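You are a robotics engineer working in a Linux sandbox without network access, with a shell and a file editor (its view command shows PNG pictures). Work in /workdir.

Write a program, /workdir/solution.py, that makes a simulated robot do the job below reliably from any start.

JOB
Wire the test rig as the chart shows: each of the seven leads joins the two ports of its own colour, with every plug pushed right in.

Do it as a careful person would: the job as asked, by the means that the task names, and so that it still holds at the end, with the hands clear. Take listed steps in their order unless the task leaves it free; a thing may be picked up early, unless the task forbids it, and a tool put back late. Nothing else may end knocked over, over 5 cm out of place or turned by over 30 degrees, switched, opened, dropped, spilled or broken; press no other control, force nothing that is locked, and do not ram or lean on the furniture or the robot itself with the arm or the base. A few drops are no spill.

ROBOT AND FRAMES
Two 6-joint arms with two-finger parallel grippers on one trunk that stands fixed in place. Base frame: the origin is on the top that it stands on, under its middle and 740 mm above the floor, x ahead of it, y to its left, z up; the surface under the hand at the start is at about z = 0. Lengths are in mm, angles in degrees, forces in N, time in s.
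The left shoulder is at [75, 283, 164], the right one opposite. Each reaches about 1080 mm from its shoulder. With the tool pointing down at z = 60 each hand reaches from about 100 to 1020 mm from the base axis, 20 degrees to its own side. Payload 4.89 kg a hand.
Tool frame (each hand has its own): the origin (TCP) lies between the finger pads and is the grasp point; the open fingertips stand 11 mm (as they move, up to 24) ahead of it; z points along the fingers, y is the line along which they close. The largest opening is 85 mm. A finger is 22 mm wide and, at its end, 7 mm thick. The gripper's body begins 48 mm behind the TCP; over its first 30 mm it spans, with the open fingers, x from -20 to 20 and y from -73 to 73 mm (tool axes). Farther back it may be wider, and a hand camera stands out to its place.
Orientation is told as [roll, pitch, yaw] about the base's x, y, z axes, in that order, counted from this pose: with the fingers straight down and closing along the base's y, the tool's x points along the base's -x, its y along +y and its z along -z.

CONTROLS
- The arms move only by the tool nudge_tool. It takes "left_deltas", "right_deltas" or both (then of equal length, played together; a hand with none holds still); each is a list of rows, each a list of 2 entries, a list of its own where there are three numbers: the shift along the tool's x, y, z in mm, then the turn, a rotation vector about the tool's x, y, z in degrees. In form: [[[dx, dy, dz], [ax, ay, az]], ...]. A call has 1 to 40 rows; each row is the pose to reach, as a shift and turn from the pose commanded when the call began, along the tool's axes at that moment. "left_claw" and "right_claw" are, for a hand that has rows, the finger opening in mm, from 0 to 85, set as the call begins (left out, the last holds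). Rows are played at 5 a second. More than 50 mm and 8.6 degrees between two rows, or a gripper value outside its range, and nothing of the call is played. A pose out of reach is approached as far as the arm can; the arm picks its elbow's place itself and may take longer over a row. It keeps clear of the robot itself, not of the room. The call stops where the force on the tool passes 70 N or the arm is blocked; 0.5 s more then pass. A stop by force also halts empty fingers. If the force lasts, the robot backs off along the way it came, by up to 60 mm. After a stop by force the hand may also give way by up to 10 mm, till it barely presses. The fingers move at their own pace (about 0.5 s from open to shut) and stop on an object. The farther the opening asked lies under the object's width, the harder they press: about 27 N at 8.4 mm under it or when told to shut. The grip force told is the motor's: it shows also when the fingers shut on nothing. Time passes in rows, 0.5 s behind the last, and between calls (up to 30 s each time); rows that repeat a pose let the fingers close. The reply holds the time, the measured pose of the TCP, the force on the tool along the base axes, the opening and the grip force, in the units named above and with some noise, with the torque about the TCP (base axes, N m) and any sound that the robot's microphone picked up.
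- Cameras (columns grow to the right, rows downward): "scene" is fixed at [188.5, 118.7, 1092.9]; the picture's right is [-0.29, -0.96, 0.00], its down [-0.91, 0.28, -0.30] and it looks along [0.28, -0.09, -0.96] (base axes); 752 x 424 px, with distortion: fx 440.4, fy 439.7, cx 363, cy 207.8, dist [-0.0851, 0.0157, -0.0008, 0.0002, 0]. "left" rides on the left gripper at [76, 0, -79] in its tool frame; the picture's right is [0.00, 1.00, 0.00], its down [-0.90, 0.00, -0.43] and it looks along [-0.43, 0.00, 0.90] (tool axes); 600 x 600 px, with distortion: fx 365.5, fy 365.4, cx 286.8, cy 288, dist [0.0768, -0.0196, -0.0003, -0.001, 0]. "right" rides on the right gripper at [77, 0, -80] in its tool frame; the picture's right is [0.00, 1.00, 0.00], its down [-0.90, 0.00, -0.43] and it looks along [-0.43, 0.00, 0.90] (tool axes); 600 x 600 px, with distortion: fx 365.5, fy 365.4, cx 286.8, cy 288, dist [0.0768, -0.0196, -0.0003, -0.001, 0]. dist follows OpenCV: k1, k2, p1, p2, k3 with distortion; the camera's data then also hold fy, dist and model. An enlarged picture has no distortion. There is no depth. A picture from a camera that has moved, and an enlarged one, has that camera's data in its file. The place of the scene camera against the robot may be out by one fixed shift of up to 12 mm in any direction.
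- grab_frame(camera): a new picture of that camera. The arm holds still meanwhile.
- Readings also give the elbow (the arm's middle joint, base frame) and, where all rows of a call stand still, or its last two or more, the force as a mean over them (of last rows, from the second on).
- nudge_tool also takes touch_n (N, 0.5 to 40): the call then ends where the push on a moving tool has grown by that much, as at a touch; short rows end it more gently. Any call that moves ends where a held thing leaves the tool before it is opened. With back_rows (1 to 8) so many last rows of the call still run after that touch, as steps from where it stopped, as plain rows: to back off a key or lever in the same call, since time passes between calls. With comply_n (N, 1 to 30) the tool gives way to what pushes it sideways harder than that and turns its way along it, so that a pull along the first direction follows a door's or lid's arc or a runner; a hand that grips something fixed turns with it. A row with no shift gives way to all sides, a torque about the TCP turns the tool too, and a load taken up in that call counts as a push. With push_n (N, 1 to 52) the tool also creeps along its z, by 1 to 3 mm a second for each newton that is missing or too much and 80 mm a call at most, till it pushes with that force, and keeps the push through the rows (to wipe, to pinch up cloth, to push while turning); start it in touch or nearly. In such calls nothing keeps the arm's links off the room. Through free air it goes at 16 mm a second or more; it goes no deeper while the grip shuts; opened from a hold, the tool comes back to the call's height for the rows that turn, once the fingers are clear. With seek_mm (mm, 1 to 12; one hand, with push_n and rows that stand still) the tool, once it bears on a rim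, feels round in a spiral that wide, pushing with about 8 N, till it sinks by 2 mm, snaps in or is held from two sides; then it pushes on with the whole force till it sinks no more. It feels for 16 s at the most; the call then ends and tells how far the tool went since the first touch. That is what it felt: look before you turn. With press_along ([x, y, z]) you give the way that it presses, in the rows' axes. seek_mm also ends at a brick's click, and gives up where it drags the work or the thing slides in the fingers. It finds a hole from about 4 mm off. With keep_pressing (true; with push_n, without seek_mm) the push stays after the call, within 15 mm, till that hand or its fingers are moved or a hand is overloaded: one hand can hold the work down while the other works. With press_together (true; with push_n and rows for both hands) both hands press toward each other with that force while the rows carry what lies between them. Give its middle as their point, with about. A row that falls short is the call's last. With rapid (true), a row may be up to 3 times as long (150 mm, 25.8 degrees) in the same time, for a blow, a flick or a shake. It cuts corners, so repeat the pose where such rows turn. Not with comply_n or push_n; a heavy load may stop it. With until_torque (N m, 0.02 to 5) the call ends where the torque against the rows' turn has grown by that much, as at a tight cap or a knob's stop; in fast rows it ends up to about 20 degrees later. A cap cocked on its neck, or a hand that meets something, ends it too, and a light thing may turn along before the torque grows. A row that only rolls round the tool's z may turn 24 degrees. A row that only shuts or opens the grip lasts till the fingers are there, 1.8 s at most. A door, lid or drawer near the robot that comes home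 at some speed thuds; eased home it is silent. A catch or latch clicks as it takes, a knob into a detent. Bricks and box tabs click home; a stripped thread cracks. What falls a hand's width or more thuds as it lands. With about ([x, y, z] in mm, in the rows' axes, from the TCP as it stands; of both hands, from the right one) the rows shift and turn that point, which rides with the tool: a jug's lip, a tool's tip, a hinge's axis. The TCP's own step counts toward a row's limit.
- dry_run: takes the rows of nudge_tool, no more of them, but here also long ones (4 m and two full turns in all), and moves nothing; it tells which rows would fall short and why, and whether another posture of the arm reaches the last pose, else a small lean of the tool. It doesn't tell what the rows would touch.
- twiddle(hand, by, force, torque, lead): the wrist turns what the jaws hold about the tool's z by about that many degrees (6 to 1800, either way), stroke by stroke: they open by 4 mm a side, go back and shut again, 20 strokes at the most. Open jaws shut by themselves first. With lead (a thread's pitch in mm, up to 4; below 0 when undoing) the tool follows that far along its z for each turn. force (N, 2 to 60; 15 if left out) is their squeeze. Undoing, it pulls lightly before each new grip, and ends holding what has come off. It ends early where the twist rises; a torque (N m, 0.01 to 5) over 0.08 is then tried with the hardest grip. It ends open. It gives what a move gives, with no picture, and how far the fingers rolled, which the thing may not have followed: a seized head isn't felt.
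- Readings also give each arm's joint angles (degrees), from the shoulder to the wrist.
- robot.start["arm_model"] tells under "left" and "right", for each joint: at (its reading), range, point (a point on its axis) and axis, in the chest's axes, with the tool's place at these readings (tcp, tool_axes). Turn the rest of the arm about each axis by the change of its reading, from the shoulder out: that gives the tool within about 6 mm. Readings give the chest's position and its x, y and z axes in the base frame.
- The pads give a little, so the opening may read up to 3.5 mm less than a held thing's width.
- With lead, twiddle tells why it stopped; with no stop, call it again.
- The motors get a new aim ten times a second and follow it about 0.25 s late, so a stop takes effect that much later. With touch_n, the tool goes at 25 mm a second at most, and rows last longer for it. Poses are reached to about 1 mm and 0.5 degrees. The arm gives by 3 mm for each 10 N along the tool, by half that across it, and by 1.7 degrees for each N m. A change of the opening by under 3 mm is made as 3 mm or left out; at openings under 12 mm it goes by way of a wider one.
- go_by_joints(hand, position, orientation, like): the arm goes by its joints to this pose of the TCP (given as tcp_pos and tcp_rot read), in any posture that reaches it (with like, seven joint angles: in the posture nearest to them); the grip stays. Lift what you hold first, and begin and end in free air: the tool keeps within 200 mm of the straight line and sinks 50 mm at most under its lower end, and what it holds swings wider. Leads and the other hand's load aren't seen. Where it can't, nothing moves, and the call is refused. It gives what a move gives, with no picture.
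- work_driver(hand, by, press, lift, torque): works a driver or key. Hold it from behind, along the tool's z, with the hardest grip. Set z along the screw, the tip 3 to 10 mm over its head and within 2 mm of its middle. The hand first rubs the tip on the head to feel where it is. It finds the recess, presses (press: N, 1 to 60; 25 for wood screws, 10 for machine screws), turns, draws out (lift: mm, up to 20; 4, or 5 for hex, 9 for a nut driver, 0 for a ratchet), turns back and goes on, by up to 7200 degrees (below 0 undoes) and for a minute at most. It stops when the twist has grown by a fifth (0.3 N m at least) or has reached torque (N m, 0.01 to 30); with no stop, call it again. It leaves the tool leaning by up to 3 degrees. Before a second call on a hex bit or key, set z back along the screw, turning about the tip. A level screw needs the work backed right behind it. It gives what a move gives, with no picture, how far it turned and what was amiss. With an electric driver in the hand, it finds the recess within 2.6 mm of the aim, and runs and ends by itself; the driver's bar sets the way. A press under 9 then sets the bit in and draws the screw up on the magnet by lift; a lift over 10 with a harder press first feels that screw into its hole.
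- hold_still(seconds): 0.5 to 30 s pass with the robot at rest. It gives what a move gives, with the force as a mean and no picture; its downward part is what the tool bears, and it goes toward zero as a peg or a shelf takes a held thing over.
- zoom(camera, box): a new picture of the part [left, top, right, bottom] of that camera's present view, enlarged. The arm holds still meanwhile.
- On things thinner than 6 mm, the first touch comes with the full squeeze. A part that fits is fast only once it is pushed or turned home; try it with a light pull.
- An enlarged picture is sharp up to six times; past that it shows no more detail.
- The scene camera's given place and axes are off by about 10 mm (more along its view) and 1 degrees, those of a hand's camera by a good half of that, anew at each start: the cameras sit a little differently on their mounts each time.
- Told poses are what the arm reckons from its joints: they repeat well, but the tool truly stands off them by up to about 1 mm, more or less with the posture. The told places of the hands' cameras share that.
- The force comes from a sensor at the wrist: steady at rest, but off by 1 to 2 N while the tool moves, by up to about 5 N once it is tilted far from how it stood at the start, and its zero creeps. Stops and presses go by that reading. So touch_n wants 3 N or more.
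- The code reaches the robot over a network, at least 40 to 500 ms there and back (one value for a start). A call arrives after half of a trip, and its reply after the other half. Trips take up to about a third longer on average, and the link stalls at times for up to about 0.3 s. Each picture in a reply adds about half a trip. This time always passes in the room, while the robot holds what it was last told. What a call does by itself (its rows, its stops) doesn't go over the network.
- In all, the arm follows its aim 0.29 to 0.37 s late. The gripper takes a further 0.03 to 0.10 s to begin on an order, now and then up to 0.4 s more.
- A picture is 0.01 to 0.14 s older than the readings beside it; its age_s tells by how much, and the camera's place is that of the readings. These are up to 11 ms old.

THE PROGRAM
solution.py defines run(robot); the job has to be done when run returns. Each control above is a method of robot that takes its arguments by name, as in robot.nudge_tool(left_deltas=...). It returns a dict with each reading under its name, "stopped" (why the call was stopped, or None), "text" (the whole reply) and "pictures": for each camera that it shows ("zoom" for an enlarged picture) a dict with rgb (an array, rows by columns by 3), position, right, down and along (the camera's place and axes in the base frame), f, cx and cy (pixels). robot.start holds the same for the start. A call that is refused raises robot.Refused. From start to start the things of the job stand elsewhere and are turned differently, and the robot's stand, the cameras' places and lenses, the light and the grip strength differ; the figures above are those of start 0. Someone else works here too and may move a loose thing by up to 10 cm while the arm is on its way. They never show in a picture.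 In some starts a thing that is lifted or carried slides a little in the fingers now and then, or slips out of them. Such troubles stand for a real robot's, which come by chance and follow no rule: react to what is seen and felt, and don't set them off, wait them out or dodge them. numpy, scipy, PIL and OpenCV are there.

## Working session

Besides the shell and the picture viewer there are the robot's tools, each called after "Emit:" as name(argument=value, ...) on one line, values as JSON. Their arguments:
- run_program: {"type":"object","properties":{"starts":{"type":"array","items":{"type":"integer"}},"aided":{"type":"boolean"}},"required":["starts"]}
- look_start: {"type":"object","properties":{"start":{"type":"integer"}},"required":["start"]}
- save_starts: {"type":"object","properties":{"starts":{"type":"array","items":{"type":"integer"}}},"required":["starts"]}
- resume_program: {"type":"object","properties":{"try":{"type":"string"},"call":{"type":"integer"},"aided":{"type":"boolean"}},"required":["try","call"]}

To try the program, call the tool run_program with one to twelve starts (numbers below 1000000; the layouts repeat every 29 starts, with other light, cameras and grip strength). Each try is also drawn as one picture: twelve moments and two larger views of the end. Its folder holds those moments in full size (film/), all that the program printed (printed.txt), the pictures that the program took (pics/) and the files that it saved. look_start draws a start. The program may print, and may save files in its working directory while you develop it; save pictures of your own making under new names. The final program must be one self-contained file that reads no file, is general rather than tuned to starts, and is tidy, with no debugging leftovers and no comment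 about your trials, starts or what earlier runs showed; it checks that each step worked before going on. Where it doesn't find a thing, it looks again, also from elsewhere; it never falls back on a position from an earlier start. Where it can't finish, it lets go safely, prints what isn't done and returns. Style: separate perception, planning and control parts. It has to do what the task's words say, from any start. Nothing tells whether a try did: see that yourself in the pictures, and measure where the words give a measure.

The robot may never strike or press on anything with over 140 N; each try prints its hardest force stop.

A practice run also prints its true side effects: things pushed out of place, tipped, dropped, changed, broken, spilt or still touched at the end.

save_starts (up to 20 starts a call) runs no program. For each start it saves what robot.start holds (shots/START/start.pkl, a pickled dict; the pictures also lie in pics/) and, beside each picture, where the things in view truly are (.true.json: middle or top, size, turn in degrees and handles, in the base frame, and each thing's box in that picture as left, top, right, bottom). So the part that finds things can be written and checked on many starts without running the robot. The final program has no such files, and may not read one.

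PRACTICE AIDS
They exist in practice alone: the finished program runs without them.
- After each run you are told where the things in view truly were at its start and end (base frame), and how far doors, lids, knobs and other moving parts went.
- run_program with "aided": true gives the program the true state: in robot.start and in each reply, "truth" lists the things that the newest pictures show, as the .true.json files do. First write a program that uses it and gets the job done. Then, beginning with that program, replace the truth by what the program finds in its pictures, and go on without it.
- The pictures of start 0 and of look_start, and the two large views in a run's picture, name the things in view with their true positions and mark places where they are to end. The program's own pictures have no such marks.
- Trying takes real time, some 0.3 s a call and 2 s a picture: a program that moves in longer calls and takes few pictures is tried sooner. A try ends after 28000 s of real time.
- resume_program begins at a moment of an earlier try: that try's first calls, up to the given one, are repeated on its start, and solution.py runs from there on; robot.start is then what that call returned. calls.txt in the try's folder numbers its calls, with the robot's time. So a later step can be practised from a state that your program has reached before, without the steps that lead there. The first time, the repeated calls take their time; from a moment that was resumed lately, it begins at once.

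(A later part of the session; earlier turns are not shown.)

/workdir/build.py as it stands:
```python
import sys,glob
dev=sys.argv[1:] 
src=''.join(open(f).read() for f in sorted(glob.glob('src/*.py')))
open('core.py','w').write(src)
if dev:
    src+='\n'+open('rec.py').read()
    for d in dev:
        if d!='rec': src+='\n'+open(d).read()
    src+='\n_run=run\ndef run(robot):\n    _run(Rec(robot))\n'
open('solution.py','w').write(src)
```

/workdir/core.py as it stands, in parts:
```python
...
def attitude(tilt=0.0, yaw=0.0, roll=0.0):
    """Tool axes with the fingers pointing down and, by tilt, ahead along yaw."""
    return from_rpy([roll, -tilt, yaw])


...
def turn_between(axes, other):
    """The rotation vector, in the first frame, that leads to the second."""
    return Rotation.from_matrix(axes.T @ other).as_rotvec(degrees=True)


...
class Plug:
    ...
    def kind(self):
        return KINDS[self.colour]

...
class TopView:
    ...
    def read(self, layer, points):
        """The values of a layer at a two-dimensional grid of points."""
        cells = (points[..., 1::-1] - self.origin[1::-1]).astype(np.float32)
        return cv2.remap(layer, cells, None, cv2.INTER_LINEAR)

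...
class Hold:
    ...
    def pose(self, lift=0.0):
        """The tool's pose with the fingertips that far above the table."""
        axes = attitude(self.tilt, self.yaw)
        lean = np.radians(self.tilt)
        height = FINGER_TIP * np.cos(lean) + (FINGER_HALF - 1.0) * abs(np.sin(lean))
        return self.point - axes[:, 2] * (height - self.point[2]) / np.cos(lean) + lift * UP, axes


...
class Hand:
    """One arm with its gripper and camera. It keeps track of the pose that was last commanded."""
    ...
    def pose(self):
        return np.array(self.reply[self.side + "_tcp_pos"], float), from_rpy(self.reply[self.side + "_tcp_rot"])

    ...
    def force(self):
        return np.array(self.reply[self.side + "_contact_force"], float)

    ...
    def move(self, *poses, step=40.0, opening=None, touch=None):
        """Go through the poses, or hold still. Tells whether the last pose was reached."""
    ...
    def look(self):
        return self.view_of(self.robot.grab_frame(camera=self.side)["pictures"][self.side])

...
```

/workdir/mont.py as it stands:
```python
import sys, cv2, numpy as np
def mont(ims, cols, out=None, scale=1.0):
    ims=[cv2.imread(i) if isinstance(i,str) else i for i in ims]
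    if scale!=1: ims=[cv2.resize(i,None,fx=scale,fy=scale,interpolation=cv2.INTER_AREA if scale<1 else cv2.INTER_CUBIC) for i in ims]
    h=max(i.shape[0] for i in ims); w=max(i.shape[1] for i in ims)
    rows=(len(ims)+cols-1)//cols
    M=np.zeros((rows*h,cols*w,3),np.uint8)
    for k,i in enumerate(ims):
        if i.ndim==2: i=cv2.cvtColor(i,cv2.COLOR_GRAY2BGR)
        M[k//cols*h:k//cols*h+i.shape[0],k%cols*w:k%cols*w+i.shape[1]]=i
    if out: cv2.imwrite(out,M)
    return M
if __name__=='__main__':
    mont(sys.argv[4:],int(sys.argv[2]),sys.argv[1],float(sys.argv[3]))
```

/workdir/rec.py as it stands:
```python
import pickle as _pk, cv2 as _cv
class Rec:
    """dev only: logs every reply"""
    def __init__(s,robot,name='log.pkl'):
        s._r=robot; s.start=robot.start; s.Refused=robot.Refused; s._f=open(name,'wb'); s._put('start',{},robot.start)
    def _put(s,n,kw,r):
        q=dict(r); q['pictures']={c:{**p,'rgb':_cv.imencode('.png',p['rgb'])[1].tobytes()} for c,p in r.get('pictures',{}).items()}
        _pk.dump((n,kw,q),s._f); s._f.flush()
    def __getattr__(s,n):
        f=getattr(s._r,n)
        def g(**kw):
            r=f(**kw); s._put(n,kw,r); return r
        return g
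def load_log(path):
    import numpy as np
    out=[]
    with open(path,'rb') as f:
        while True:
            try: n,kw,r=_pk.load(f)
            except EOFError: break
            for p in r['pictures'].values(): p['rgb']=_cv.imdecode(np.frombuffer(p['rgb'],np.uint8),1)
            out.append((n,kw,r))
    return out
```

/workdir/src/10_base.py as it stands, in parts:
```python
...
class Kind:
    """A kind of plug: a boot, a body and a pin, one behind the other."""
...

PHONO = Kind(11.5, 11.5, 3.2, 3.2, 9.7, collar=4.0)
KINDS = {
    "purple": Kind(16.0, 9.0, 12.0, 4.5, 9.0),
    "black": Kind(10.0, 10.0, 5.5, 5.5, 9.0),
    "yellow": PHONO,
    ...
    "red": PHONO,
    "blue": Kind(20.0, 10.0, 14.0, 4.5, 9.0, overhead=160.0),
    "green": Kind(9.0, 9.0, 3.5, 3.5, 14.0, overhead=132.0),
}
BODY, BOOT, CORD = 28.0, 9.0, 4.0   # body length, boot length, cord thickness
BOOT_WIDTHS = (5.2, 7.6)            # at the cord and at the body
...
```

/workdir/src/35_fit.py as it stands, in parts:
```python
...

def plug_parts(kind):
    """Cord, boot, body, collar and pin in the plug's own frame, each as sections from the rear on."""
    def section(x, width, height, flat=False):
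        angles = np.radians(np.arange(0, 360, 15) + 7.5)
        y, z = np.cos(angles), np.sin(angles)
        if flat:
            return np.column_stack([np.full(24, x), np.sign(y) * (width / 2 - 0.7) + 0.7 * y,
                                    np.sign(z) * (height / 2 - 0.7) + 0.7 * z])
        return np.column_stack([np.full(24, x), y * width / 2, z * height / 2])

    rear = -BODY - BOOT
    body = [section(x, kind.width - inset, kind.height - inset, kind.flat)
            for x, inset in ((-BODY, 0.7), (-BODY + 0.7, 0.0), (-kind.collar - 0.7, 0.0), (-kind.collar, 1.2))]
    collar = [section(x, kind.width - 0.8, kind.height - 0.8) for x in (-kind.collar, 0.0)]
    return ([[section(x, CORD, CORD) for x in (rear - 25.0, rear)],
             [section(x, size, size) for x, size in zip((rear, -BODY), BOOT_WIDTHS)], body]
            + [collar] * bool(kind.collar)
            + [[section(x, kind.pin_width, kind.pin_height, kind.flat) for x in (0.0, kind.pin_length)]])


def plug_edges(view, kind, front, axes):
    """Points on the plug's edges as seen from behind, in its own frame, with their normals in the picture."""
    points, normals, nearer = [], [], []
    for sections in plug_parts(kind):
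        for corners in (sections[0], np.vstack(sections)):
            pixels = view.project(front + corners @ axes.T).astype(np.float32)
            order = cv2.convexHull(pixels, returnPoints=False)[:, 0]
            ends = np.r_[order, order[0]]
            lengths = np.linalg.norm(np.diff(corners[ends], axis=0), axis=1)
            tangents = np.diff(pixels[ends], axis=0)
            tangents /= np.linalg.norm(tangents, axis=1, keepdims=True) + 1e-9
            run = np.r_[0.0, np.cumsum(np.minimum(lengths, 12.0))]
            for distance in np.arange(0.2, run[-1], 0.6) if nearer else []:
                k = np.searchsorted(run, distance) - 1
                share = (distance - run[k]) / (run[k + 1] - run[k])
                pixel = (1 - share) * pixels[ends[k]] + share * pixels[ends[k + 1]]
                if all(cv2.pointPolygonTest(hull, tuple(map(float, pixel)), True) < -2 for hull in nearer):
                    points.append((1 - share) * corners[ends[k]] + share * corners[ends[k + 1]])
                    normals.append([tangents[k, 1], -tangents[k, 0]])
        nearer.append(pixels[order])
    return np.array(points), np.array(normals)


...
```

```bash
cd /workdir && python3 - <<'E'
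import re
p='src/10_base.py'; s=open(p).read()
s=s.replace('PHONO = Kind(11.5, 11.5, 3.2, 3.2, 9.7, collar=4.0)','PHONO = Kind(11.3, 11.3, 3.0, 3.0, 9.2, collar=4.0)')
s=s.replace('Kind(16.0, 9.0, 12.0, 4.5, 9.0)','Kind(16.0, 9.0, 12.0, 4.5, 8.0)').replace('Kind(10.0, 10.0, 5.5, 5.5, 9.0)','Kind(10.0, 10.0, 5.3, 5.3, 8.5)')
s=s.replace('Kind(20.0, 10.0, 14.0, 4.5, 9.0,','Kind(20.0, 10.0, 14.0, 4.5, 8.0,').replace('Kind(9.0, 9.0, 3.5, 3.5, 14.0,','Kind(9.0, 9.0, 3.2, 3.2, 13.5,')
s=s.replace('BODY, BOOT, CORD = 28.0, 9.0, 4.0 ','BODY, BOOT, CORD = 28.7, 9.2, 4.0 ')
open(p,'w').write(s)
p='src/35_fit.py'; s=open(p).read()
a=s.index('def plug_parts'); b=s.index('def plug_edges')
s=s[:a]+'''def plug_parts(kind):
    """Cord, boot, body, collar and pin in the plug's own frame, each as sections from a rear rim on."""
    def section(x, width, height, rounding=None):
        angles = np.radians(np.arange(0, 360, 15) + 7.5)
        circle, half = np.column_stack([np.cos(angles), np.sin(angles)]), np.array([width, height]) / 2
        rim = circle * half if rounding is None else np.sign(circle) * (half - rounding) + rounding * circle
        return np.column_stack([np.full(len(rim), x), rim])

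    rear, bevel = -BODY - BOOT, 0.9
    body = [section(x, kind.width - inset, kind.height - inset, 1.2 if kind.flat else None) for x, inset in
            ((bevel - BODY, 0.0), (-BODY, 2 * bevel), (-kind.collar - bevel, 0.0), (-kind.collar, 2 * bevel))]
    collar = [section(x, kind.width - 0.7, kind.height - 0.7) for x in (-kind.collar, 0.0)]
    pin = [section(x, kind.pin_width - inset, kind.pin_height - inset, 0.3 if kind.flat else None)
           for x, inset in ((0.0, 0.0), (kind.pin_length - bevel, 0.0), (kind.pin_length, bevel))]
    return ([[section(x, CORD, CORD) for x in (rear - 25.0, rear)],
             [section(x, size, size) for x, size in zip((rear, -BODY), BOOT_WIDTHS)], body]
            + [collar] * bool(kind.collar) + [pin])


'''+s[b:]
open(p,'w').write(s)
E
python3 build.py rec; python3 t7.py runs/012_start18 runs/012_start0
```

```text
0 gre close [1.1 0.4 0. ] [-0.8  0.4] 0.53 shut [-0.  -0.1  0. ] [-0.3  0.6] 0.68 port [0.2 0.  0.2] [ 0.6 -0.3] 0.63 tip  0.9s
1 whi close [ 0.4  0.9 -0.1] [-0.2 -0.2] 0.58 shut [-0.3 -0.9  0.3] [0.5 0.6] 0.63 port [ 0.5 -0.3  0.1] [ 0.3 -0.1] 0.63 tip  0.9s
2 whi close [-0.4 -1.3 -0.1] [-0.  0.] 0.60 shut [ 0.4 -1.   0.2] [0.4 0.5] 0.64 port [-0.1 -0.1  0. ] [ 0.  -0.1] 0.60 tip  0.8s
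3 blu close [ 1.2 -0.9  0. ] [-0.9 -1.1] 0.50 shut [0.  0.1 0. ] [-0.6  0.6] 0.55 port [-0.1 -0.  -0. ] [-0.  -0.3] 0.57 tip  1.0s
4 pur close [-0.1 -1.1  0. ] [ 0.1 -0.9] 0.45 shut [ 0.2 -1.2 -0. ] [-1.3  0.4] 0.53 port [-0.5  0.3  0.2] [ 1. -0.] 0.50 tip  1.0s
5 red close [ 1.  -0.1 -0.1] [0.1 0.6] 0.59 shut [-0.  -0.2  0.3] [0.7 0.1] 0.63 port [-0.1 -0.2 -0.1] [-0.2 -0.3] 0.64 tip  0.9s
6 bla close [-0.  -0.8  0. ] [-1.2 -0.5] 0.57 shut [ 0.3 -1.2 -0. ] [-0.8  0.3] 0.59 port [-0.  -0.1 -0. ] [ 0.  -0.3] 0.62 tip  0.9s
7 bla close [ 0.2 -0.5  0. ] [-1.4  0.3] 0.55 shut [ 0.  -1.4  0. ] [-1.4 -0.6] 0.60 port [0.5 0.2 0. ] [0.3 0.3] 0.65 tip  0.8s
8 yel close [ 0.1 -0.4 -0.1] [-0.3  0.1] 0.59 shut [-0.2 -1.1 -0. ] [-0.   0.1] 0.63 port [0.1 0.1 0. ] [ 0.2 -0.2] 0.66 tip  1.0s
9 blu close [0.8 0.2 0. ] [-1.  -0.2] 0.51 shut [-0.1  0.2 -0. ] [-0.7  0.2] 0.50 port [ 0.1 -0.3  0. ] [0.1 0. ] 0.51 tip  1.0s
10 pur close [-0.3  0.1  0. ] [-0.3  0.7] 0.47 shut [ 0.2 -1.2  0. ] [-1.5  0.1] 0.49 port [-0.1 -0.2  0.5] [ 1.8 -0.2] 0.45 tip  1.0s
11 red close [ 1.1 -0.1 -0.1] [-0.1  0.6] 0.60 shut [ 0.5 -0.1  0.4] [0.8 0.2] 0.63 port [-0.5 -0.1 -0.1] [-0.3 -0.4] 0.64 tip  0.9s
12 gre close [ 0.6 -0.4  0. ] [-4.1 -0.2] 0.52 shut [ 0.4 -0.5  0. ] [-3.5 -0.4] 0.63 port [-0.2  0.2  0. ] [0.1 0.1] 0.62 tip  0.6s
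0 pur close [-0.2 -0.4  0. ] [-1.2 -1. ] 0.50 shut [ 0.5 -0.3  0. ] [-1.3 -0.1] 0.48 port [-0.  -0.4  0.3] [1.1 0.2] 0.46 tip  0.9s
1 bla close [-0.8 -1.2  0. ] [-1.3 -1.1] 0.62 shut [ 0.2 -0.6  0. ] [-0.9 -0.1] 0.60 port [-0.4  0.1  0. ] [ 0.2 -0.1] 0.58 tip  0.9s
2 bla close [-0.5  0.5  0. ] [-1.  1.] 0.63 shut [ 0.  -0.9  0. ] [-1.  -0.4] 0.59 port [0.2 0.3 0. ] [0.2 0.1] 0.58 tip  0.9s
3 whi close [-0.3  1.4 -0.1] [-0.1 -1.2] 0.58 shut [-0.1 -0.6  0.2] [0.4 0. ] 0.59 port [ 0.3 -0.  -0. ] [-0.1 -0. ] 0.58 tip  1.0s
4 whi close [ 0.2 -0.5  0. ] [0.2 0.5] 0.57 shut [-0.3 -0.3  0. ] [0.3 0.3] 0.60 port [ 0.2 -0.3  0.1] [ 0.3 -0. ] 0.56 tip  1.0s
5 gre close [ 0.7 -0.1  0. ] [-0.8  0.6] 0.55 shut [ 0.5 -0.   0. ] [-0.5 -0. ] 0.63 port [0.6 0.2 0.1] [ 0.5 -0.1] 0.67 tip  0.8s
6 pur close [-0.1  0.3  0. ] [-1.7  0.6] 0.51 shut [1.8 0.2 0.1] [0.3 1. ] 0.24 port [-0.6  0.6  0. ] [0.2 0.6] 0.18 tip  1.1s
7 yel close [-0.1  0.9 -0.1] [-0.3  0.7] 0.64 shut [ 0.2 -0.4  0.3] [0.5 0. ] 0.62 port [ 0.  -0.4 -0. ] [ 0. -0.] 0.62 tip  1.1s
8 gre close [ 0.3 -0.1  0. ] [-1. -0.] 0.53 shut [0.6 0.4 0. ] [-0.5  0.4] 0.55 port [0.4 0.  0.2] [ 0.7 -0.4] 0.65 tip  0.9s
9 blu close [ 1.5 -0.4  0. ] [-1.1 -1.2] 0.59 shut [0.9 0.2 0. ] [-0.3 -0.4] 0.62 port [2.3 0.1 1. ] [5.  0.1] 0.59 tip  1.1s
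10 blu close [1.2 1.6 0. ] [-0.4 -1. ] 0.44 shut [0.5 0.1 0. ] [-0.7  0.3] 0.49 port [ 0.3 -0.2  0.1] [ 0.3 -0.3] 0.56 tip  1.0s
11 red close [ 1.7  1.1 -0.1] [ 0.  -0.2] 0.59 shut [0.3 0.4 0.3] [0.7 0.3] 0.64 port [-0.5 -0.3  0. ] [0.  0.1] 0.65 tip  0.9s
12 yel close [ 0.1  0.8 -0. ] [ 0.2 -0.1] 0.59 shut [-0.1 -0.2  0.1] [0.4 0.3] 0.56 port [-0.  -0.2  0. ] [0.  0.3] 0.62 tip  0.9s
```

View /workdir/v/a.png

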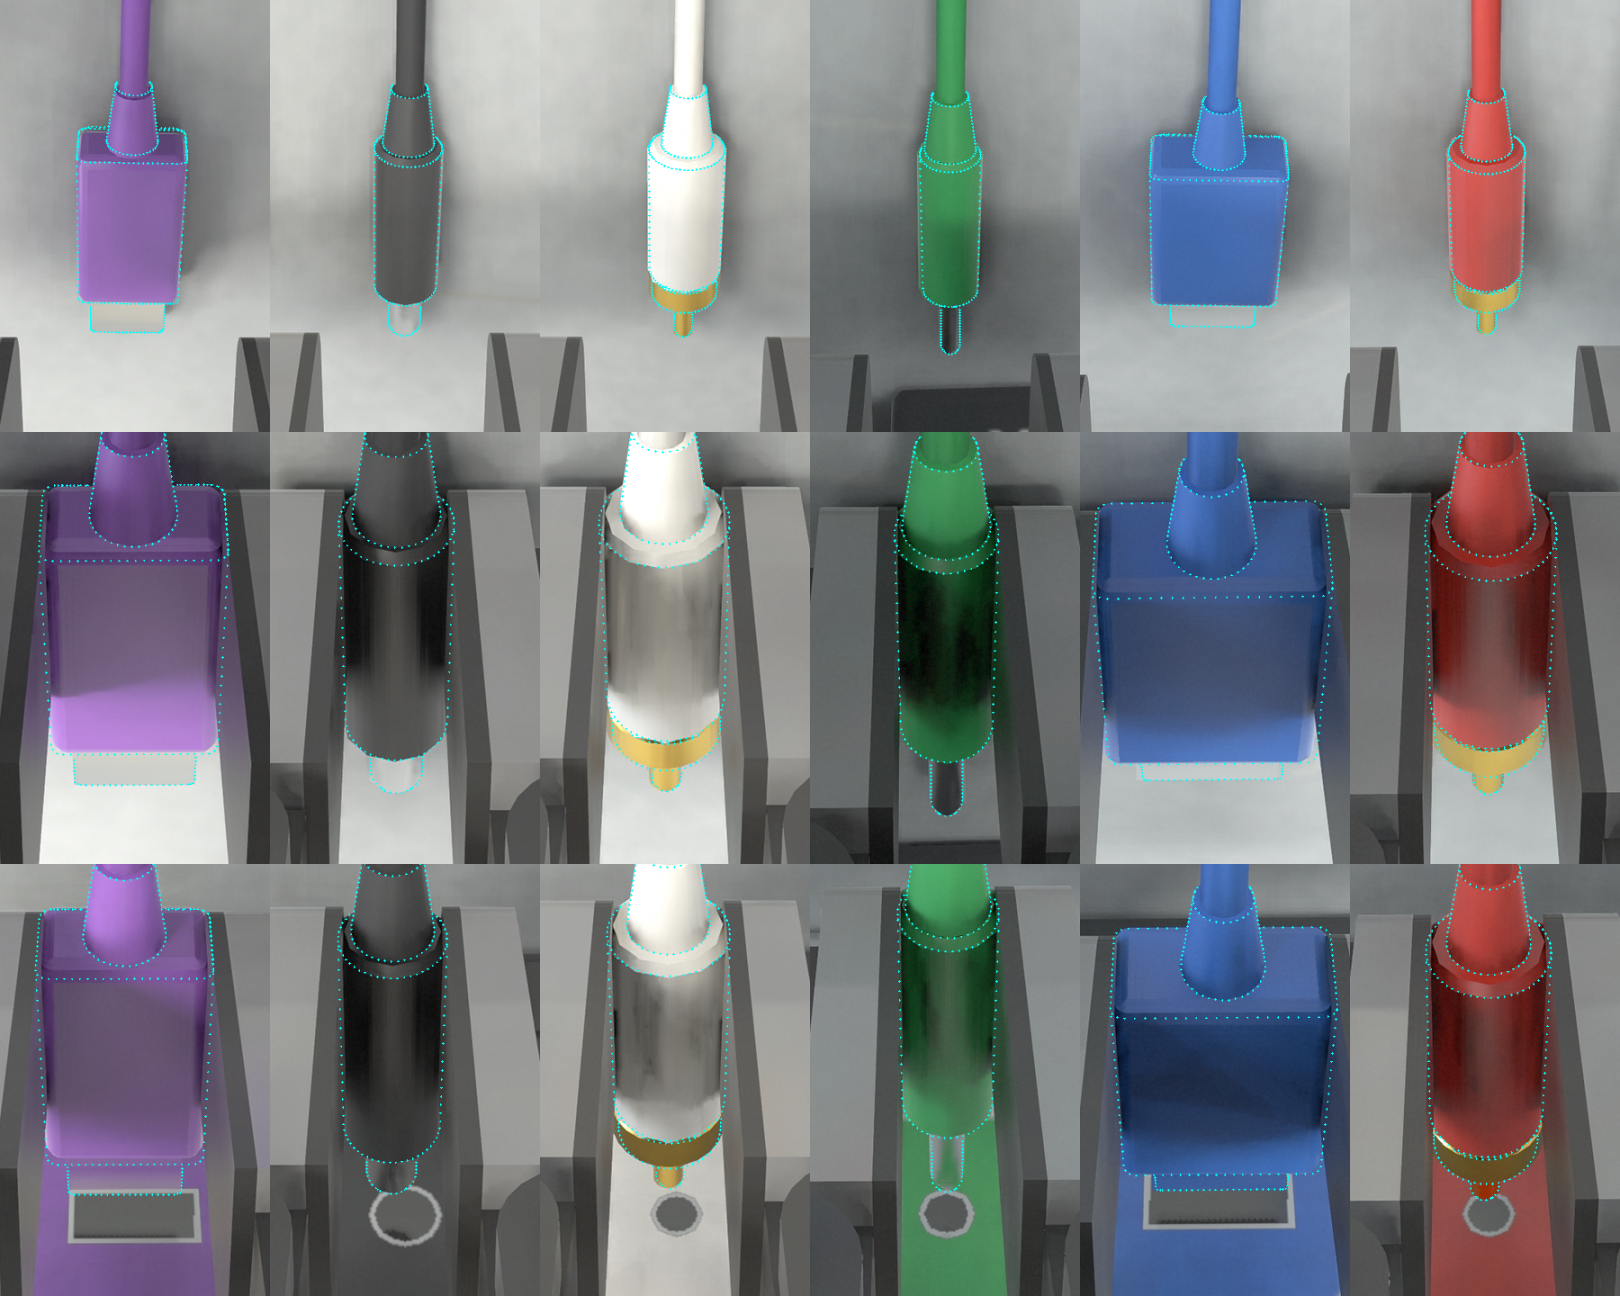

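```bash
cd /workdir && grep -n -B3 -A1 seek_mm runs/012_start18/calls.txt | cut -c1-170 | head -24; grep -n -B3 seek_mm runs/012_start0/calls.txt | cut -c1-120 | head -40
cat > solution.py <<'E'
import numpy as np
from scipy.spatial.transform import Rotation
def run(robot):
    s=robot.start
    side=min(('left','right'),key=lambda k:s[k+'_tcp_pos'][2])
    A=Rotation.from_euler("xyz", s[side+'_tcp_rot'], degrees=True).as_matrix() @ np.diag([-1.0, 1.0, -1.0])
    p0=np.array(s[side+'_tcp_pos'])
    def go(d,n=1):
        r=robot.nudge_tool(**{side+'_deltas':[[(A.T@np.array(d,float)).tolist(),[0,0,0]]]*n})
        print(np.round(np.array(r[side+'_tcp_pos'])-p0,1),r[side+'_contact_force'],r.get('heard',''),r[side+'_finger_force'])
        return r
    go([7,0,0],2)
    for i in range(16):
        r=go([1.5,0,0],2)
        if 'heard' in r or r[side+'_contact_force'][0]<-40: break
E
```

```text
(no output)
```

```bash
cd /workdir && sed -n 60,85p runs/012_start18/calls.txt | cut -c1-150; python3 - <<'E'
from rec import load_log
for d in ('012_start18','012_start0'):
    L=load_log('runs/'+d+'/log.pkl')
    print(d,[(i-3,L[i-3][0],round(L[i-3][2].get('time_s',0),1)) for i,(n,kw,r) in enumerate(L) if 'seek_mm' in kw])
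E
```

```text
60 60.2 s grab_frame
61 62.1 s nudge_tool
62 62.2 s grab_frame
63 64.1 s nudge_tool
64 64.2 s grab_frame
65 66.2 s nudge_tool
66 66.3 s grab_frame
67 68.3 s nudge_tool
68 68.5 s grab_frame
69 70.4 s nudge_tool
70 70.6 s grab_frame
71 72.6 s nudge_tool
72 72.8 s grab_frame
73 74.5 s nudge_tool
74 74.6 s grab_frame
75 76.3 s nudge_tool
76 76.4 s grab_frame
77 78.3 s nudge_tool
78 78.5 s grab_frame
79 80.3 s nudge_tool
80 80.5 s grab_frame
81 82.5 s nudge_tool
82 84.9 s nudge_tool
83 85.1 s grab_frame
84 85.3 s grab_frame
85 87.5 s nudge_tool
012_start18 [(99, 'zoom', 0), (329, 'zoom', 0)]
012_start0 [(144, 'zoom', 0), (241, 'zoom', 0), (288, 'zoom', 0), (357, 'zoom', 0), (384, 'zoom', 0), (411, 'zoom', 0), (436, 'zoom', 0), (461, 'zoom', 0)]
```

Emit:
resume_program(try="012_start18", call=99)

```text
start 18: the program ran to its end; ended at 133 s after 14 calls; force stops 0; side effects: tr green lead a is still touched; picture: runs/013_start18/film.png
truly, at the start (base frame, mm): purple rig lead middle [243.0, 521.0, 2.0]; purple rig plug middle [363.0, 508.0, 5.0], turned -112.0 degrees; purple rig plug middle [339.0, 447.0, 5.0], turned -112.0 degrees; black rig lead middle [241.0, 308.0, 3.0]; black rig plug middle [355.0, 351.0, 5.0], turned -85.0 degrees; black rig plug middle [361.0, 286.0, 5.0], turned -85.0 degrees; yellow rig lead middle [244.0, 216.0, 3.0]; yellow rig plug middle [360.0, 253.0, 6.0], turned -88.0 degrees; yellow rig plug middle [362.0, 187.0, 6.0], turned -88.0 degrees; white rig lead middle [260.0, 111.0, 3.0]; white rig plug middle [380.0, 136.0, 6.0], turned -94.0 degrees; white rig plug middle [375.0, 70.0, 6.0], turned -94.0 degrees; red rig lead middle [240.0, 28.0, 3.0]; red rig plug middle [362.0, 23.0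, 6.0], turned -108.0 degrees; red rig plug middle [342.0, -40.0, 6.0], turned -108.0 degrees; blue rig lead middle [258.0, -110.0, 3.0]
truly, at the end (base frame, mm): purple rig lead middle [243.0, 521.0, 2.0]; purple rig plug middle [363.0, 508.0, 5.0], turned -112.0 degrees; purple rig plug middle [339.0, 447.0, 5.0], turned -112.0 degrees; black rig lead middle [241.0, 308.0, 3.0]; black rig plug middle [355.0, 351.0, 5.0], turned -85.0 degrees; black rig plug middle [361.0, 286.0, 5.0], turned -85.0 degrees; yellow rig lead middle [244.0, 216.0, 3.0]; yellow rig plug middle [360.0, 253.0, 6.0], turned -88.0 degrees; yellow rig plug middle [362.0, 187.0, 6.0], turned -88.0 degrees; white rig lead middle [260.0, 111.0, 3.0]; white rig plug middle [380.0, 136.0, 6.0], turned -94.0 degrees; white rig plug middle [375.0, 70.0, 6.0], turned -94.0 degrees; red rig lead middle [240.0, 28.0, 3.0]; red rig plug middle [362.0, 23.0, 6.0], turned -108.0 degrees; red rig plug middle [342.0, -40.0, 6.0], turned -108.0 degrees; blue rig lead middle [258.0, -110.0, 3.0]
[ 7.  -0.3  0.1] [-1.0, 0.4, -0.1]  28.0
[ 8.4 -0.1  0.3] [-1.7, -0.2, 0.2]  28.0
[ 9.5 -0.3  0.4] [-4.3, 1.6, 1.0]  27.5
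[10.  -0.1  0.4] [-5.8, -0.5, 1.3]  27.8
[11.  -0.2  0.6] [-8.2, 1.3, 1.4]  28.1
[13.4 -0.2  0.3] [-6.3, 2.3, 0.2]  27.9
[13.9 -0.2  0.4] [-8.8, 2.7, 0.9]  28.0
[14.6 -0.3  0.3] [-11.7, 2.3, 1.8]  27.8
[15.3 -0.3  0.1] [-15.0, 1.8, 1.9]  27.7
[16.   0.  -0.4] [-17.0, 2.1, 1.0]  27.8
[16.3  0.  -0.4] [-19.5, 1.8, 1.8]  27.4
[16.9 -0.1 -0.8] [-22.6, 1.3, 2.3]  28.2
[18.4 -0.2 -1.1] [-24.2, 2.6, 1.7]  27.6
[21.3 -0.3 -1.1] [-17.3, 2.2, -1.3] snap 28.1
```

```bash
cd /workdir && sed -i "s/for i in range(16):/for i in range(24):/; s/if 'heard' in r or r/if r/; s/<-40/<-50/; s/go(\[7,0,0\],2)/go([20,0,0],2)/" solution.py && cat solution.py | tail -5
```

```text
        return r
    go([20,0,0],2)
    for i in range(24):
        r=go([1.5,0,0],2)
        if r[side+'_contact_force'][0]<-50: break
```

Emit:
resume_program(try="012_start18", call=99)

```text
start 18: the program ran to its end; ended at 136 s after 17 calls; force stops 0; side effects: tr green lead a is still touched; picture: runs/014_start18/film.png
truly, at the start (base frame, mm): purple rig lead middle [243.0, 521.0, 2.0]; purple rig plug middle [363.0, 508.0, 5.0], turned -112.0 degrees; purple rig plug middle [339.0, 447.0, 5.0], turned -112.0 degrees; black rig lead middle [241.0, 308.0, 3.0]; black rig plug middle [355.0, 351.0, 5.0], turned -85.0 degrees; black rig plug middle [361.0, 286.0, 5.0], turned -85.0 degrees; yellow rig lead middle [244.0, 216.0, 3.0]; yellow rig plug middle [360.0, 253.0, 6.0], turned -88.0 degrees; yellow rig plug middle [362.0, 187.0, 6.0], turned -88.0 degrees; white rig lead middle [260.0, 111.0, 3.0]; white rig plug middle [380.0, 136.0, 6.0], turned -94.0 degrees; white rig plug middle [375.0, 70.0, 6.0], turned -94.0 degrees; red rig lead middle [240.0, 28.0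, 3.0]; red rig plug middle [362.0, 23.0, 6.0], turned -108.0 degrees; red rig plug middle [342.0, -40.0, 6.0], turned -108.0 degrees; blue rig lead middle [258.0, -110.0, 3.0]
truly, at the end (base frame, mm): purple rig lead middle [243.0, 521.0, 2.0]; purple rig plug middle [363.0, 508.0, 5.0], turned -112.0 degrees; purple rig plug middle [339.0, 447.0, 5.0], turned -112.0 degrees; black rig lead middle [241.0, 308.0, 3.0]; black rig plug middle [355.0, 351.0, 5.0], turned -85.0 degrees; black rig plug middle [361.0, 286.0, 5.0], turned -85.0 degrees; yellow rig lead middle [244.0, 216.0, 3.0]; yellow rig plug middle [360.0, 253.0, 6.0], turned -88.0 degrees; yellow rig plug middle [362.0, 187.0, 6.0], turned -88.0 degrees; white rig lead middle [260.0, 111.0, 3.0]; white rig plug middle [380.0, 136.0, 6.0], turned -94.0 degrees; white rig plug middle [375.0, 70.0, 6.0], turned -94.0 degrees; red rig lead middle [240.0, 28.0, 3.0]; red rig plug middle [362.0, 23.0, 6.0], turned -108.0 degrees; red rig plug middle [342.0, -40.0, 6.0], turned -108.0 degrees; blue rig lead middle [258.0, -110.0, 3.0]
[15.9 -0.2  0. ] [-17.6, 1.1, 2.1]  27.8
[16.4  0.  -0.7] [-19.5, 0.8, 1.9]  28.0
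[17.  -0.2 -0.7] [-22.1, 2.6, 1.8]  28.0
[17.9  0.2 -0.9] [-23.9, 0.1, 1.9]  27.9
[19.1  0.1 -1.2] [-24.1, 2.2, 1.5]  28.1
[22.5 -0.2 -1.6] [-18.7, 1.9, -0.4]  27.8
[24.3  0.  -1.6] [-17.6, 2.7, -2.0] snap 28.0
[24.5  0.1 -1.6] [-21.3, 0.4, -0.8]  28.0
[24.6  0.1 -1.5] [-24.9, 2.1, -0.3]  28.3
[25.1  0.1 -1.4] [-26.6, 1.4, 0.1]  27.7
[26.6  0.  -1.4] [-28.5, 1.3, 0.6]  27.4
[27.2  0.3 -1.6] [-29.9, 1.1, 0.7]  27.5
[28.4 -0.1 -2. ] [-31.6, 0.4, 0.8]  27.6
[28.6  0.  -1.9] [-37.9, -0.9, 2.2]  27.7
[28.6  0.  -1.9] [-41.4, 1.3, 2.4]  27.2
[28.8  0.  -1.8] [-47.8, -0.3, 3.8]  27.2
[28.8  0.  -1.8] [-50.8, -0.8, 4.4]  28.1
```

```bash
cd /workdir && cat > solution.py <<'E'
import numpy as np
from scipy.spatial.transform import Rotation
def run(robot):
    s=robot.start
    side=min(('left','right'),key=lambda k:s[k+'_tcp_pos'][2])
    A=Rotation.from_euler("xyz", s[side+'_tcp_rot'], degrees=True).as_matrix() @ np.diag([-1.0, 1.0, -1.0])
    p0=np.array(s[side+'_tcp_pos'])
    def go(d,n=1,**kw):
        r=robot.nudge_tool(**{side+'_deltas':[[(A.T@np.array(d,float)).tolist(),[0,0,0]]]*n},**{side+'_claw':v for v in kw.values()})
        print(np.round(np.array(r[side+'_tcp_pos'])-p0,1),r[side+'_contact_force'],r.get('heard',''),r[side+'_gripper_width'])
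        return r
    go([17,0,0],2)
    go([-3,0,0],2)
    go([0,0,0],2,c=26)
    go([-26,0,0],2)
    robot.zoom(camera=side,box=[200,200,400,400])
    go([0,0,0],2,c=0)
    robot.zoom(camera=side,box=[200,200,400,400])
    for i in range(12):
        r=go([2.5,0,0],2)
        if r[side+'_contact_force'][0]<-48: break
    robot.zoom(camera=side,box=[200,200,400,400])
E
```

```text
(no output)
```

Emit:
resume_program(try="012_start18", call=99)

```text
start 18: the program ran to its end; ended at 135 s after 18 calls; force stops 0; side effects: tr green lead a is still touched; tr green lead is still touched; picture: runs/015_start18/film.png
truly, at the start (base frame, mm): purple rig lead middle [243.0, 521.0, 2.0]; purple rig plug middle [363.0, 508.0, 5.0], turned -112.0 degrees; purple rig plug middle [339.0, 447.0, 5.0], turned -112.0 degrees; black rig lead middle [241.0, 308.0, 3.0]; black rig plug middle [355.0, 351.0, 5.0], turned -85.0 degrees; black rig plug middle [361.0, 286.0, 5.0], turned -85.0 degrees; yellow rig lead middle [244.0, 216.0, 3.0]; yellow rig plug middle [360.0, 253.0, 6.0], turned -88.0 degrees; yellow rig plug middle [362.0, 187.0, 6.0], turned -88.0 degrees; white rig lead middle [260.0, 111.0, 3.0]; white rig plug middle [380.0, 136.0, 6.0], turned -94.0 degrees; white rig plug middle [375.0, 70.0, 6.0], turned -94.0 degrees; red rig lead middle [240.0, 28.0, 3.0]; red rig plug middle [362.0, 23.0, 6.0], turned -108.0 degrees; red rig plug middle [342.0, -40.0, 6.0], turned -108.0 degrees; blue rig lead middle [258.0, -110.0, 3.0]
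truly, at the end (base frame, mm): purple rig lead middle [243.0, 521.0, 2.0]; purple rig plug middle [363.0, 508.0, 5.0], turned -112.0 degrees; purple rig plug middle [339.0, 447.0, 5.0], turned -112.0 degrees; black rig lead middle [241.0, 308.0, 3.0]; black rig plug middle [355.0, 351.0, 5.0], turned -85.0 degrees; black rig plug middle [361.0, 286.0, 5.0], turned -85.0 degrees; yellow rig lead middle [244.0, 216.0, 3.0]; yellow rig plug middle [360.0, 253.0, 6.0], turned -88.0 degrees; yellow rig plug middle [362.0, 187.0, 6.0], turned -88.0 degrees; white rig lead middle [260.0, 111.0, 3.0]; white rig plug middle [380.0, 136.0, 6.0], turned -94.0 degrees; white rig plug middle [375.0, 70.0, 6.0], turned -94.0 degrees; red rig lead middle [240.0, 28.0, 3.0]; red rig plug middle [362.0, 23.0, 6.0], turned -108.0 degrees; red rig plug middle [342.0, -40.0, 6.0], turned -108.0 degrees; blue rig lead middle [258.0, -110.0, 3.0]
[14.6 -0.3  0.3] [-11.7, 1.8, 1.8]  9.3
[14.4 -0.2  0. ] [-1.8, 0.8, -1.0]  9.3
[14.4 -0.2  0. ] [-0.8, 0.7, -0.1]  26.2
[-12.   -0.6  -0.4] [-0.5, 0.9, 0.0]  26.2
[-11.9  -0.5  -0.4] [-0.6, 0.6, 0.1]  3.2
[-11.   -0.1  -0.6] [-4.7, 0.4, 0.3]  3.2
[-9.7 -0.3  0. ] [-9.2, 0.3, 0.4]  3.2
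[-8.7 -0.5 -0.6] [-13.6, 0.7, 0.6]  3.2
[-7.4 -0.5 -0.4] [-17.9, 0.5, 1.7]  3.2
[-6.4 -0.1 -0.6] [-21.6, 0.2, 2.1]  3.2
[-5.4 -0.4 -0.7] [-25.5, 2.4, 3.2]  3.2
[-5.  -0.4 -0.6] [-32.6, 1.0, 5.0]  3.2
[-4.6 -0.2 -0.5] [-39.4, -0.9, 6.4]  3.5
[-4.4 -0.3 -0.4] [-45.6, 0.1, 6.9]  3.5
[-4.2 -0.3 -0.3] [-51.4, -0.9, 8.0]  3.5
```

```bash
cd /workdir && ls runs/015_start18/pics | tail; python3 mont.py v/a.png 3 0.8 $(ls runs/015_start18/pics/*zoom*.png | tail -3); tail -5 runs/015_start18/calls.txt; cat runs/015_start18/printed.txt | tail -3
```

```text
119_zoom.json
119_zoom.png
124_zoom.json
124_zoom.png
127_zoom.json
127_zoom.png
139_zoom.json
139_zoom.png
113 131.1 s nudge_tool
114 132.3 s nudge_tool
115 133.6 s nudge_tool
116 134.8 s nudge_tool
117 135.0 s zoom
[-4.6 -0.2 -0.5] [-39.4, -0.9, 6.4]  3.5
[-4.4 -0.3 -0.4] [-45.6, 0.1, 6.9]  3.5
[-4.2 -0.3 -0.3] [-51.4, -0.9, 8.0]  3.5
```

View /workdir/v/a.png

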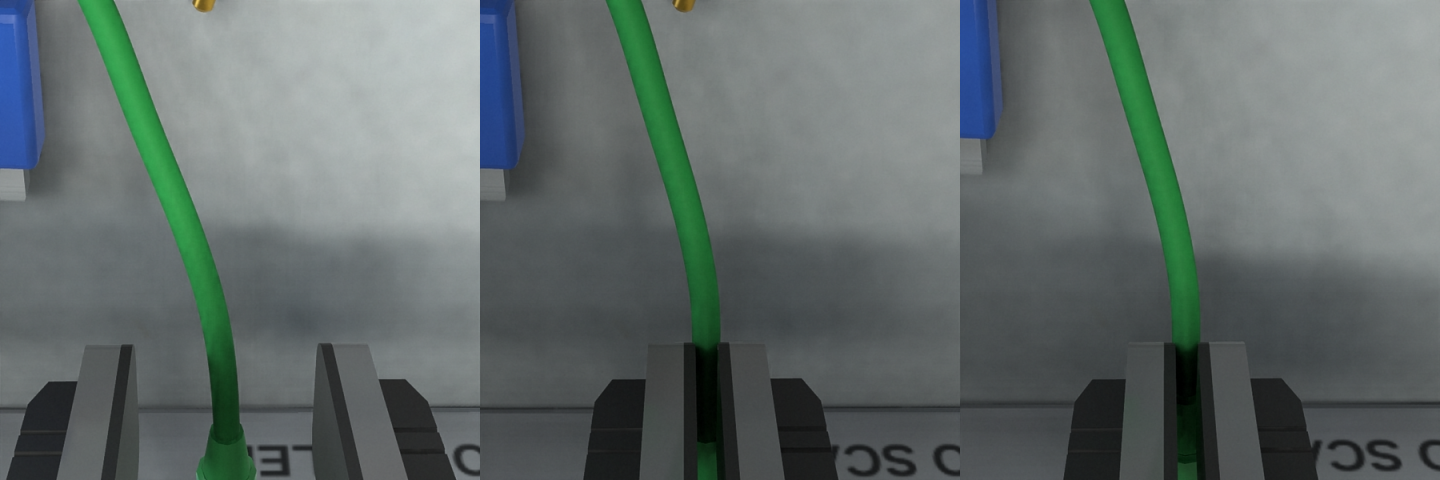

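```bash
cd /workdir && python3 - <<'E'
s=open('solution.py').read()
s=s.replace("robot.zoom(camera=side,box=[200,200,400,400])","look()")
s=s.replace("    go([17,0,0],2)\n","""    def look():
        r=robot.zoom(camera=side,box=[190,300,390,500])
        print([(t['centre'],t['tilt']) for t in r.get('truth',[]) if t['name']=='green rig plug'])
    go([17,0,0],2)
""")
s+="""    go([-10,0,0],2)
    go([0,0,0],2,c=26)
    look()
    go([0,0,30],2)
    look()
"""
open('solution.py','w').write(s)
E
```

```text
(no output)
```

Emit:
resume_program(try="012_start18", call=99, aided=true)

```text
start 18: the program ran to its end; ended at 141 s after 23 calls; force stops 0; side effects: none; picture: runs/016_start18/film.png
truly, at the start (base frame, mm): purple rig lead middle [243.0, 521.0, 2.0]; purple rig plug middle [363.0, 508.0, 5.0], turned -112.0 degrees; purple rig plug middle [339.0, 447.0, 5.0], turned -112.0 degrees; black rig lead middle [241.0, 308.0, 3.0]; black rig plug middle [355.0, 351.0, 5.0], turned -85.0 degrees; black rig plug middle [361.0, 286.0, 5.0], turned -85.0 degrees; yellow rig lead middle [244.0, 216.0, 3.0]; yellow rig plug middle [360.0, 253.0, 6.0], turned -88.0 degrees; yellow rig plug middle [362.0, 187.0, 6.0], turned -88.0 degrees; white rig lead middle [260.0, 111.0, 3.0]; white rig plug middle [380.0, 136.0, 6.0], turned -94.0 degrees; white rig plug middle [375.0, 70.0, 6.0], turned -94.0 degrees; red rig lead middle [240.0, 28.0, 3.0]; red rig plug middle [362.0, 23.0, 6.0], turned -108.0 degrees; red rig plug middle [342.0, -40.0, 6.0], turned -108.0 degrees; blue rig lead middle [258.0, -110.0, 3.0]
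truly, at the end (base frame, mm): purple rig lead middle [243.0, 521.0, 2.0]; purple rig plug middle [363.0, 508.0, 5.0], turned -112.0 degrees; purple rig plug middle [339.0, 447.0, 5.0], turned -112.0 degrees; black rig lead middle [241.0, 308.0, 3.0]; black rig plug middle [355.0, 351.0, 5.0], turned -85.0 degrees; black rig plug middle [361.0, 286.0, 5.0], turned -85.0 degrees; yellow rig lead middle [244.0, 216.0, 3.0]; yellow rig plug middle [360.0, 253.0, 6.0], turned -88.0 degrees; yellow rig plug middle [362.0, 187.0, 6.0], turned -88.0 degrees; white rig lead middle [260.0, 111.0, 3.0]; white rig plug middle [380.0, 136.0, 6.0], turned -94.0 degrees; white rig plug middle [375.0, 70.0, 6.0], turned -94.0 degrees; red rig lead middle [240.0, 28.0, 3.0]; red rig plug middle [362.0, 23.0, 6.0], turned -108.0 degrees; red rig plug middle [342.0, -40.0, 6.0], turned -108.0 degrees; blue rig lead middle [258.0, -110.0, 3.0]
[14.5 -0.2  0.3] [-10.8, 0.6, 1.7]  9.3
[14.3 -0.2  0.1] [-1.8, 0.6, -0.8]  9.3
[14.3 -0.2  0. ] [-1.0, 0.3, 0.2]  26.2
[-11.9  -0.5  -0.3] [-0.3, 0.6, -0.2]  26.2
[]
[-11.8  -0.5  -0.4] [-0.4, 0.5, 0.1]  3.2
[]
[-10.9   0.   -0.7] [-4.4, 0.3, 0.6]  3.2
[-9.6 -0.2 -0.1] [-9.2, 0.2, 0.2]  3.2
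[-8.7 -0.6 -0.8] [-13.1, 0.9, 1.5]  3.5
[-7.4 -0.6 -0.6] [-17.7, 0.3, 1.5]  3.2
[-6.3 -0.2 -0.7] [-21.0, 0.4, 1.8]  3.2
[-5.5 -0.4 -0.8] [-24.9, 0.0, 3.1]  3.2
[-5.1 -0.4 -0.6] [-32.8, 0.9, 5.1]  3.2
[-4.7 -0.3 -0.6] [-39.2, -1.6, 6.1]  3.2
[-4.5 -0.3 -0.5] [-45.6, -0.4, 6.7]  3.2
[-4.4 -0.3 -0.4] [-52.0, -0.9, 8.2]  3.2
[]
[-5.2 -0.2 -0.5] [-25.8, -0.1, 3.2]  3.2
[-8.3  0.1  0.2] [0.2, 0.5, 0.2]  25.9
[]
[ 2.5 -0.5 30.1] [0.0, 0.6, -0.4]  25.9
[]
```

```bash
cd /workdir && python3 mont.py v/a.png 5 0.55 $(ls runs/016_start18/pics/*zoom*.png | tail -5)
```

```text
(no output)
```

View /workdir/v/a.png

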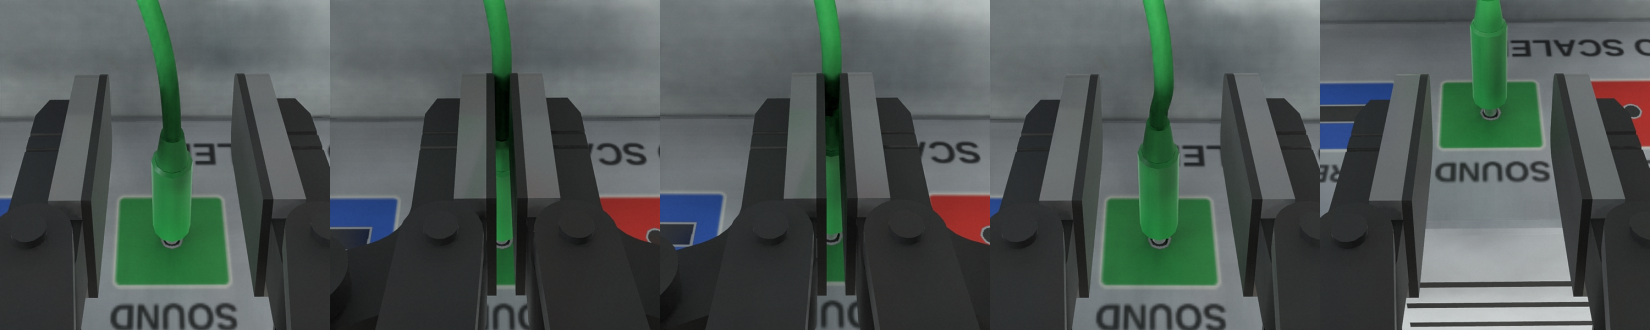

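```bash
cd /workdir && cat > exp5.py <<'E'
def run(robot):
    import pickle
    np.set_printoptions(precision=1,suppress=True,linewidth=200)
    s=robot.start; side=min(('left','right'),key=lambda k:s[k+'_tcp_pos'][2])
    cal=pickle.load(open('/workdir/runs/012_start18/cal.pkl','rb')) if 0 else None
    h=Hand(robot,side); p0,A=h.pose()
    def go(d):
        h.reply=r=robot.nudge_tool(**{side+'_deltas':[[(A.T@np.array(d,float)).tolist(),[0,0,0]]]*3})
        p,a=h.pose()
        print(p-p0,A@turn_between(A,a),h.force,np.array(r[side+'_moment'])*1000,r.get('heard',''))
        return r
    go([7,0,0])
    for i in range(20):
        f=h.force-[-0.7,0.6,0]
        r=go([1.0 if np.linalg.norm(f[1:])<1.0 else 0.5,0.25*f[1],0.25*f[2]])
        if 'heard' in r or h.force[0]<-30: break
    robot.zoom(camera=side,box=[190,300,390,500])
E
python3 build.py; cat core.py exp5.py > solution.py
```

```text
(no output)
```

Emit:
resume_program(try="012_start18", call=99)

```text
start 18: the program ran to its end; ended at 146 s after 22 calls; force stops 0; side effects: tr green lead a is still touched; picture: runs/017_start18/film.png
truly, at the start (base frame, mm): purple rig lead middle [243.0, 521.0, 2.0]; purple rig plug middle [363.0, 508.0, 5.0], turned -112.0 degrees; purple rig plug middle [339.0, 447.0, 5.0], turned -112.0 degrees; black rig lead middle [241.0, 308.0, 3.0]; black rig plug middle [355.0, 351.0, 5.0], turned -85.0 degrees; black rig plug middle [361.0, 286.0, 5.0], turned -85.0 degrees; yellow rig lead middle [244.0, 216.0, 3.0]; yellow rig plug middle [360.0, 253.0, 6.0], turned -88.0 degrees; yellow rig plug middle [362.0, 187.0, 6.0], turned -88.0 degrees; white rig lead middle [260.0, 111.0, 3.0]; white rig plug middle [380.0, 136.0, 6.0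], turned -94.0 degrees; white rig plug middle [375.0, 70.0, 6.0], turned -94.0 degrees; red rig lead middle [240.0, 28.0, 3.0]; red rig plug middle [362.0, 23.0, 6.0], turned -108.0 degrees; red rig plug middle [342.0, -40.0, 6.0], turned -108.0 degrees; blue rig lead middle [258.0, -110.0, 3.0]
truly, at the end (base frame, mm): purple rig lead middle [243.0, 521.0, 2.0]; purple rig plug middle [363.0, 508.0, 5.0], turned -112.0 degrees; purple rig plug middle [339.0, 447.0, 5.0], turned -112.0 degrees; black rig lead middle [241.0, 308.0, 3.0]; black rig plug middle [355.0, 351.0, 5.0], turned -85.0 degrees; black rig plug middle [361.0, 286.0, 5.0], turned -85.0 degrees; yellow rig lead middle [244.0, 216.0, 3.0]; yellow rig plug middle [360.0, 253.0, 6.0], turned -88.0 degrees; yellow rig plug middle [362.0, 187.0, 6.0], turned -88.0 degrees; white rig lead middle [260.0, 111.0, 3.0]; white rig plug middle [380.0, 136.0, 6.0], turned -94.0 degrees; white rig plug middle [375.0, 70.0, 6.0], turned -94.0 degrees; red rig lead middle [240.0, 28.0, 3.0]; red rig plug middle [362.0, 23.0, 6.0], turned -108.0 degrees; red rig plug middle [342.0, -40.0, 6.0], turned -108.0 degrees; blue rig lead middle [258.0, -110.0, 3.0]
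[7.4 0.1 0. ] [0. 0. 0.] [-1.2  0.6  0.1] [ -90. -180.  -30.] 
[ 8.5  0.2 -0.1] [-0.  -0.  -0.1] [-1.8  0.1  0.3] [-110. -190.  -50.] 
[ 8.9 -0.4  0.2] [0.1 0.1 0.1] [-3.3  2.4  0.3] [ -40. -140.   50.] 
[ 9.1 -0.3  0.2] [-0.   0.1  0. ] [-3.9  0.6  0.7] [-100. -140.  -30.] 
[ 9.8 -0.1  0.3] [-0.   0.1  0. ] [-3.9  0.   0.2] [-80. -90. -30.] 
[10.2  0.   0.3] [-0.1  0.2 -0. ] [-6.4 -0.4  0.9] [-100.  -80.  -50.] 
[10.6 -0.1  0.2] [0.1 0.3 0.1] [-7.3  2.1  0.4] [-30. -80.  40.] 
[10.7  0.1  0.3] [-0.   0.4 -0. ] [-6.8  0.3 -1.4] [-60. -10. -20.] 
[11.1  0.   0.2] [0.1 0.4 0.1] [-9.1  1.7  0.8] [ 10. -30.  50.] 
[11.1  0.   0.2] [0.1 0.4 0.1] [-9.   1.8  1. ] [-10. -10.  40.] 
[12.4 -0.2  0.3] [-0.   0.4 -0. ] [-6.5 -0.1 -0.8] [ 10. -10.   0.] 
[12.4 -0.2  0.3] [-0.   0.4 -0. ] [-6.4 -0.1 -0.9] [10.  0.  0.] 
[12.9 -0.2  0.1] [-0.   0.2  0. ] [-6.3 -0.2  1. ] [-40. -60. -20.] 
[13.2  0.   0.3] [0.1 0.4 0.1] [-5.9  3.  -1.1] [ 0. 60. 90.] 
[13.5  0.2  0.1] [-0.   0.3  0. ] [-6.9  0.1  1.4] [-80. -50. -10.] 
[14.   0.1  0.2] [-0.1  0.3 -0. ] [-9.2 -0.1  2.1] [-130.  -30.  -50.] 
[14.2  0.1  0.4] [-0.1  0.5 -0. ] [-9.5  0.1  0.3] [-120.   50.  -30.] 
[14.5  0.   0.3] [0.1 0.7 0.1] [-11.8   2.    0.3] [-10. 140.  50.] 
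[14.6  0.2  0.3] [-0.1  0.7 -0. ] [-12.1   0.    0.5] [-110.  180.  -40.] 
[15.3 -0.1  0.5] [-0.   0.8  0.1] [-15.1   2.1   0.7] [-100.  170.   20.] 
[15.5  0.2  0.5] [-0.1  0.8 -0. ] [-15.5  -0.4   0.8] [-130.  190.  -60.]
```

```bash
cd /workdir && cat > exp5.py <<'E'
def run(robot):
    np.set_printoptions(precision=1,suppress=True,linewidth=200)
    s=robot.start; side=min(('left','right'),key=lambda k:s[k+'_tcp_pos'][2])
    h=Hand(robot,side); p0,A=h.pose()
    def go(d,**kw):
        h.move(*[(h.aim+d,h.aim_axes)]*2,**kw)
        p,a=h.pose()
        print(p-p0,h.force,np.array(h.reply[side+'_moment'])*1000,h.sounds,h.opening)
    go([17,0,0]); go([-3,0,0]); go([0,0,0],opening=26)
    tip=h.aim+24*h.aim_axes[:,2]
    a=attitude(2,0); h.move((tip+[-26,0,-1.5]-24*a[:,2],a))
    go([0,0,0],opening=5.5)
    robot.zoom(camera=side,box=[190,300,390,500])
    for i in range(14):
        go([2.5,0,0])
        if h.sounds or h.force[0]<-45: break
    robot.zoom(camera=side,box=[190,300,390,500])
    go([-12,0,0]); go([0,0,0],opening=26)
    robot.zoom(camera=side,box=[190,300,390,500])
E
cat core.py exp5.py > solution.py
```

```text
(no output)
```

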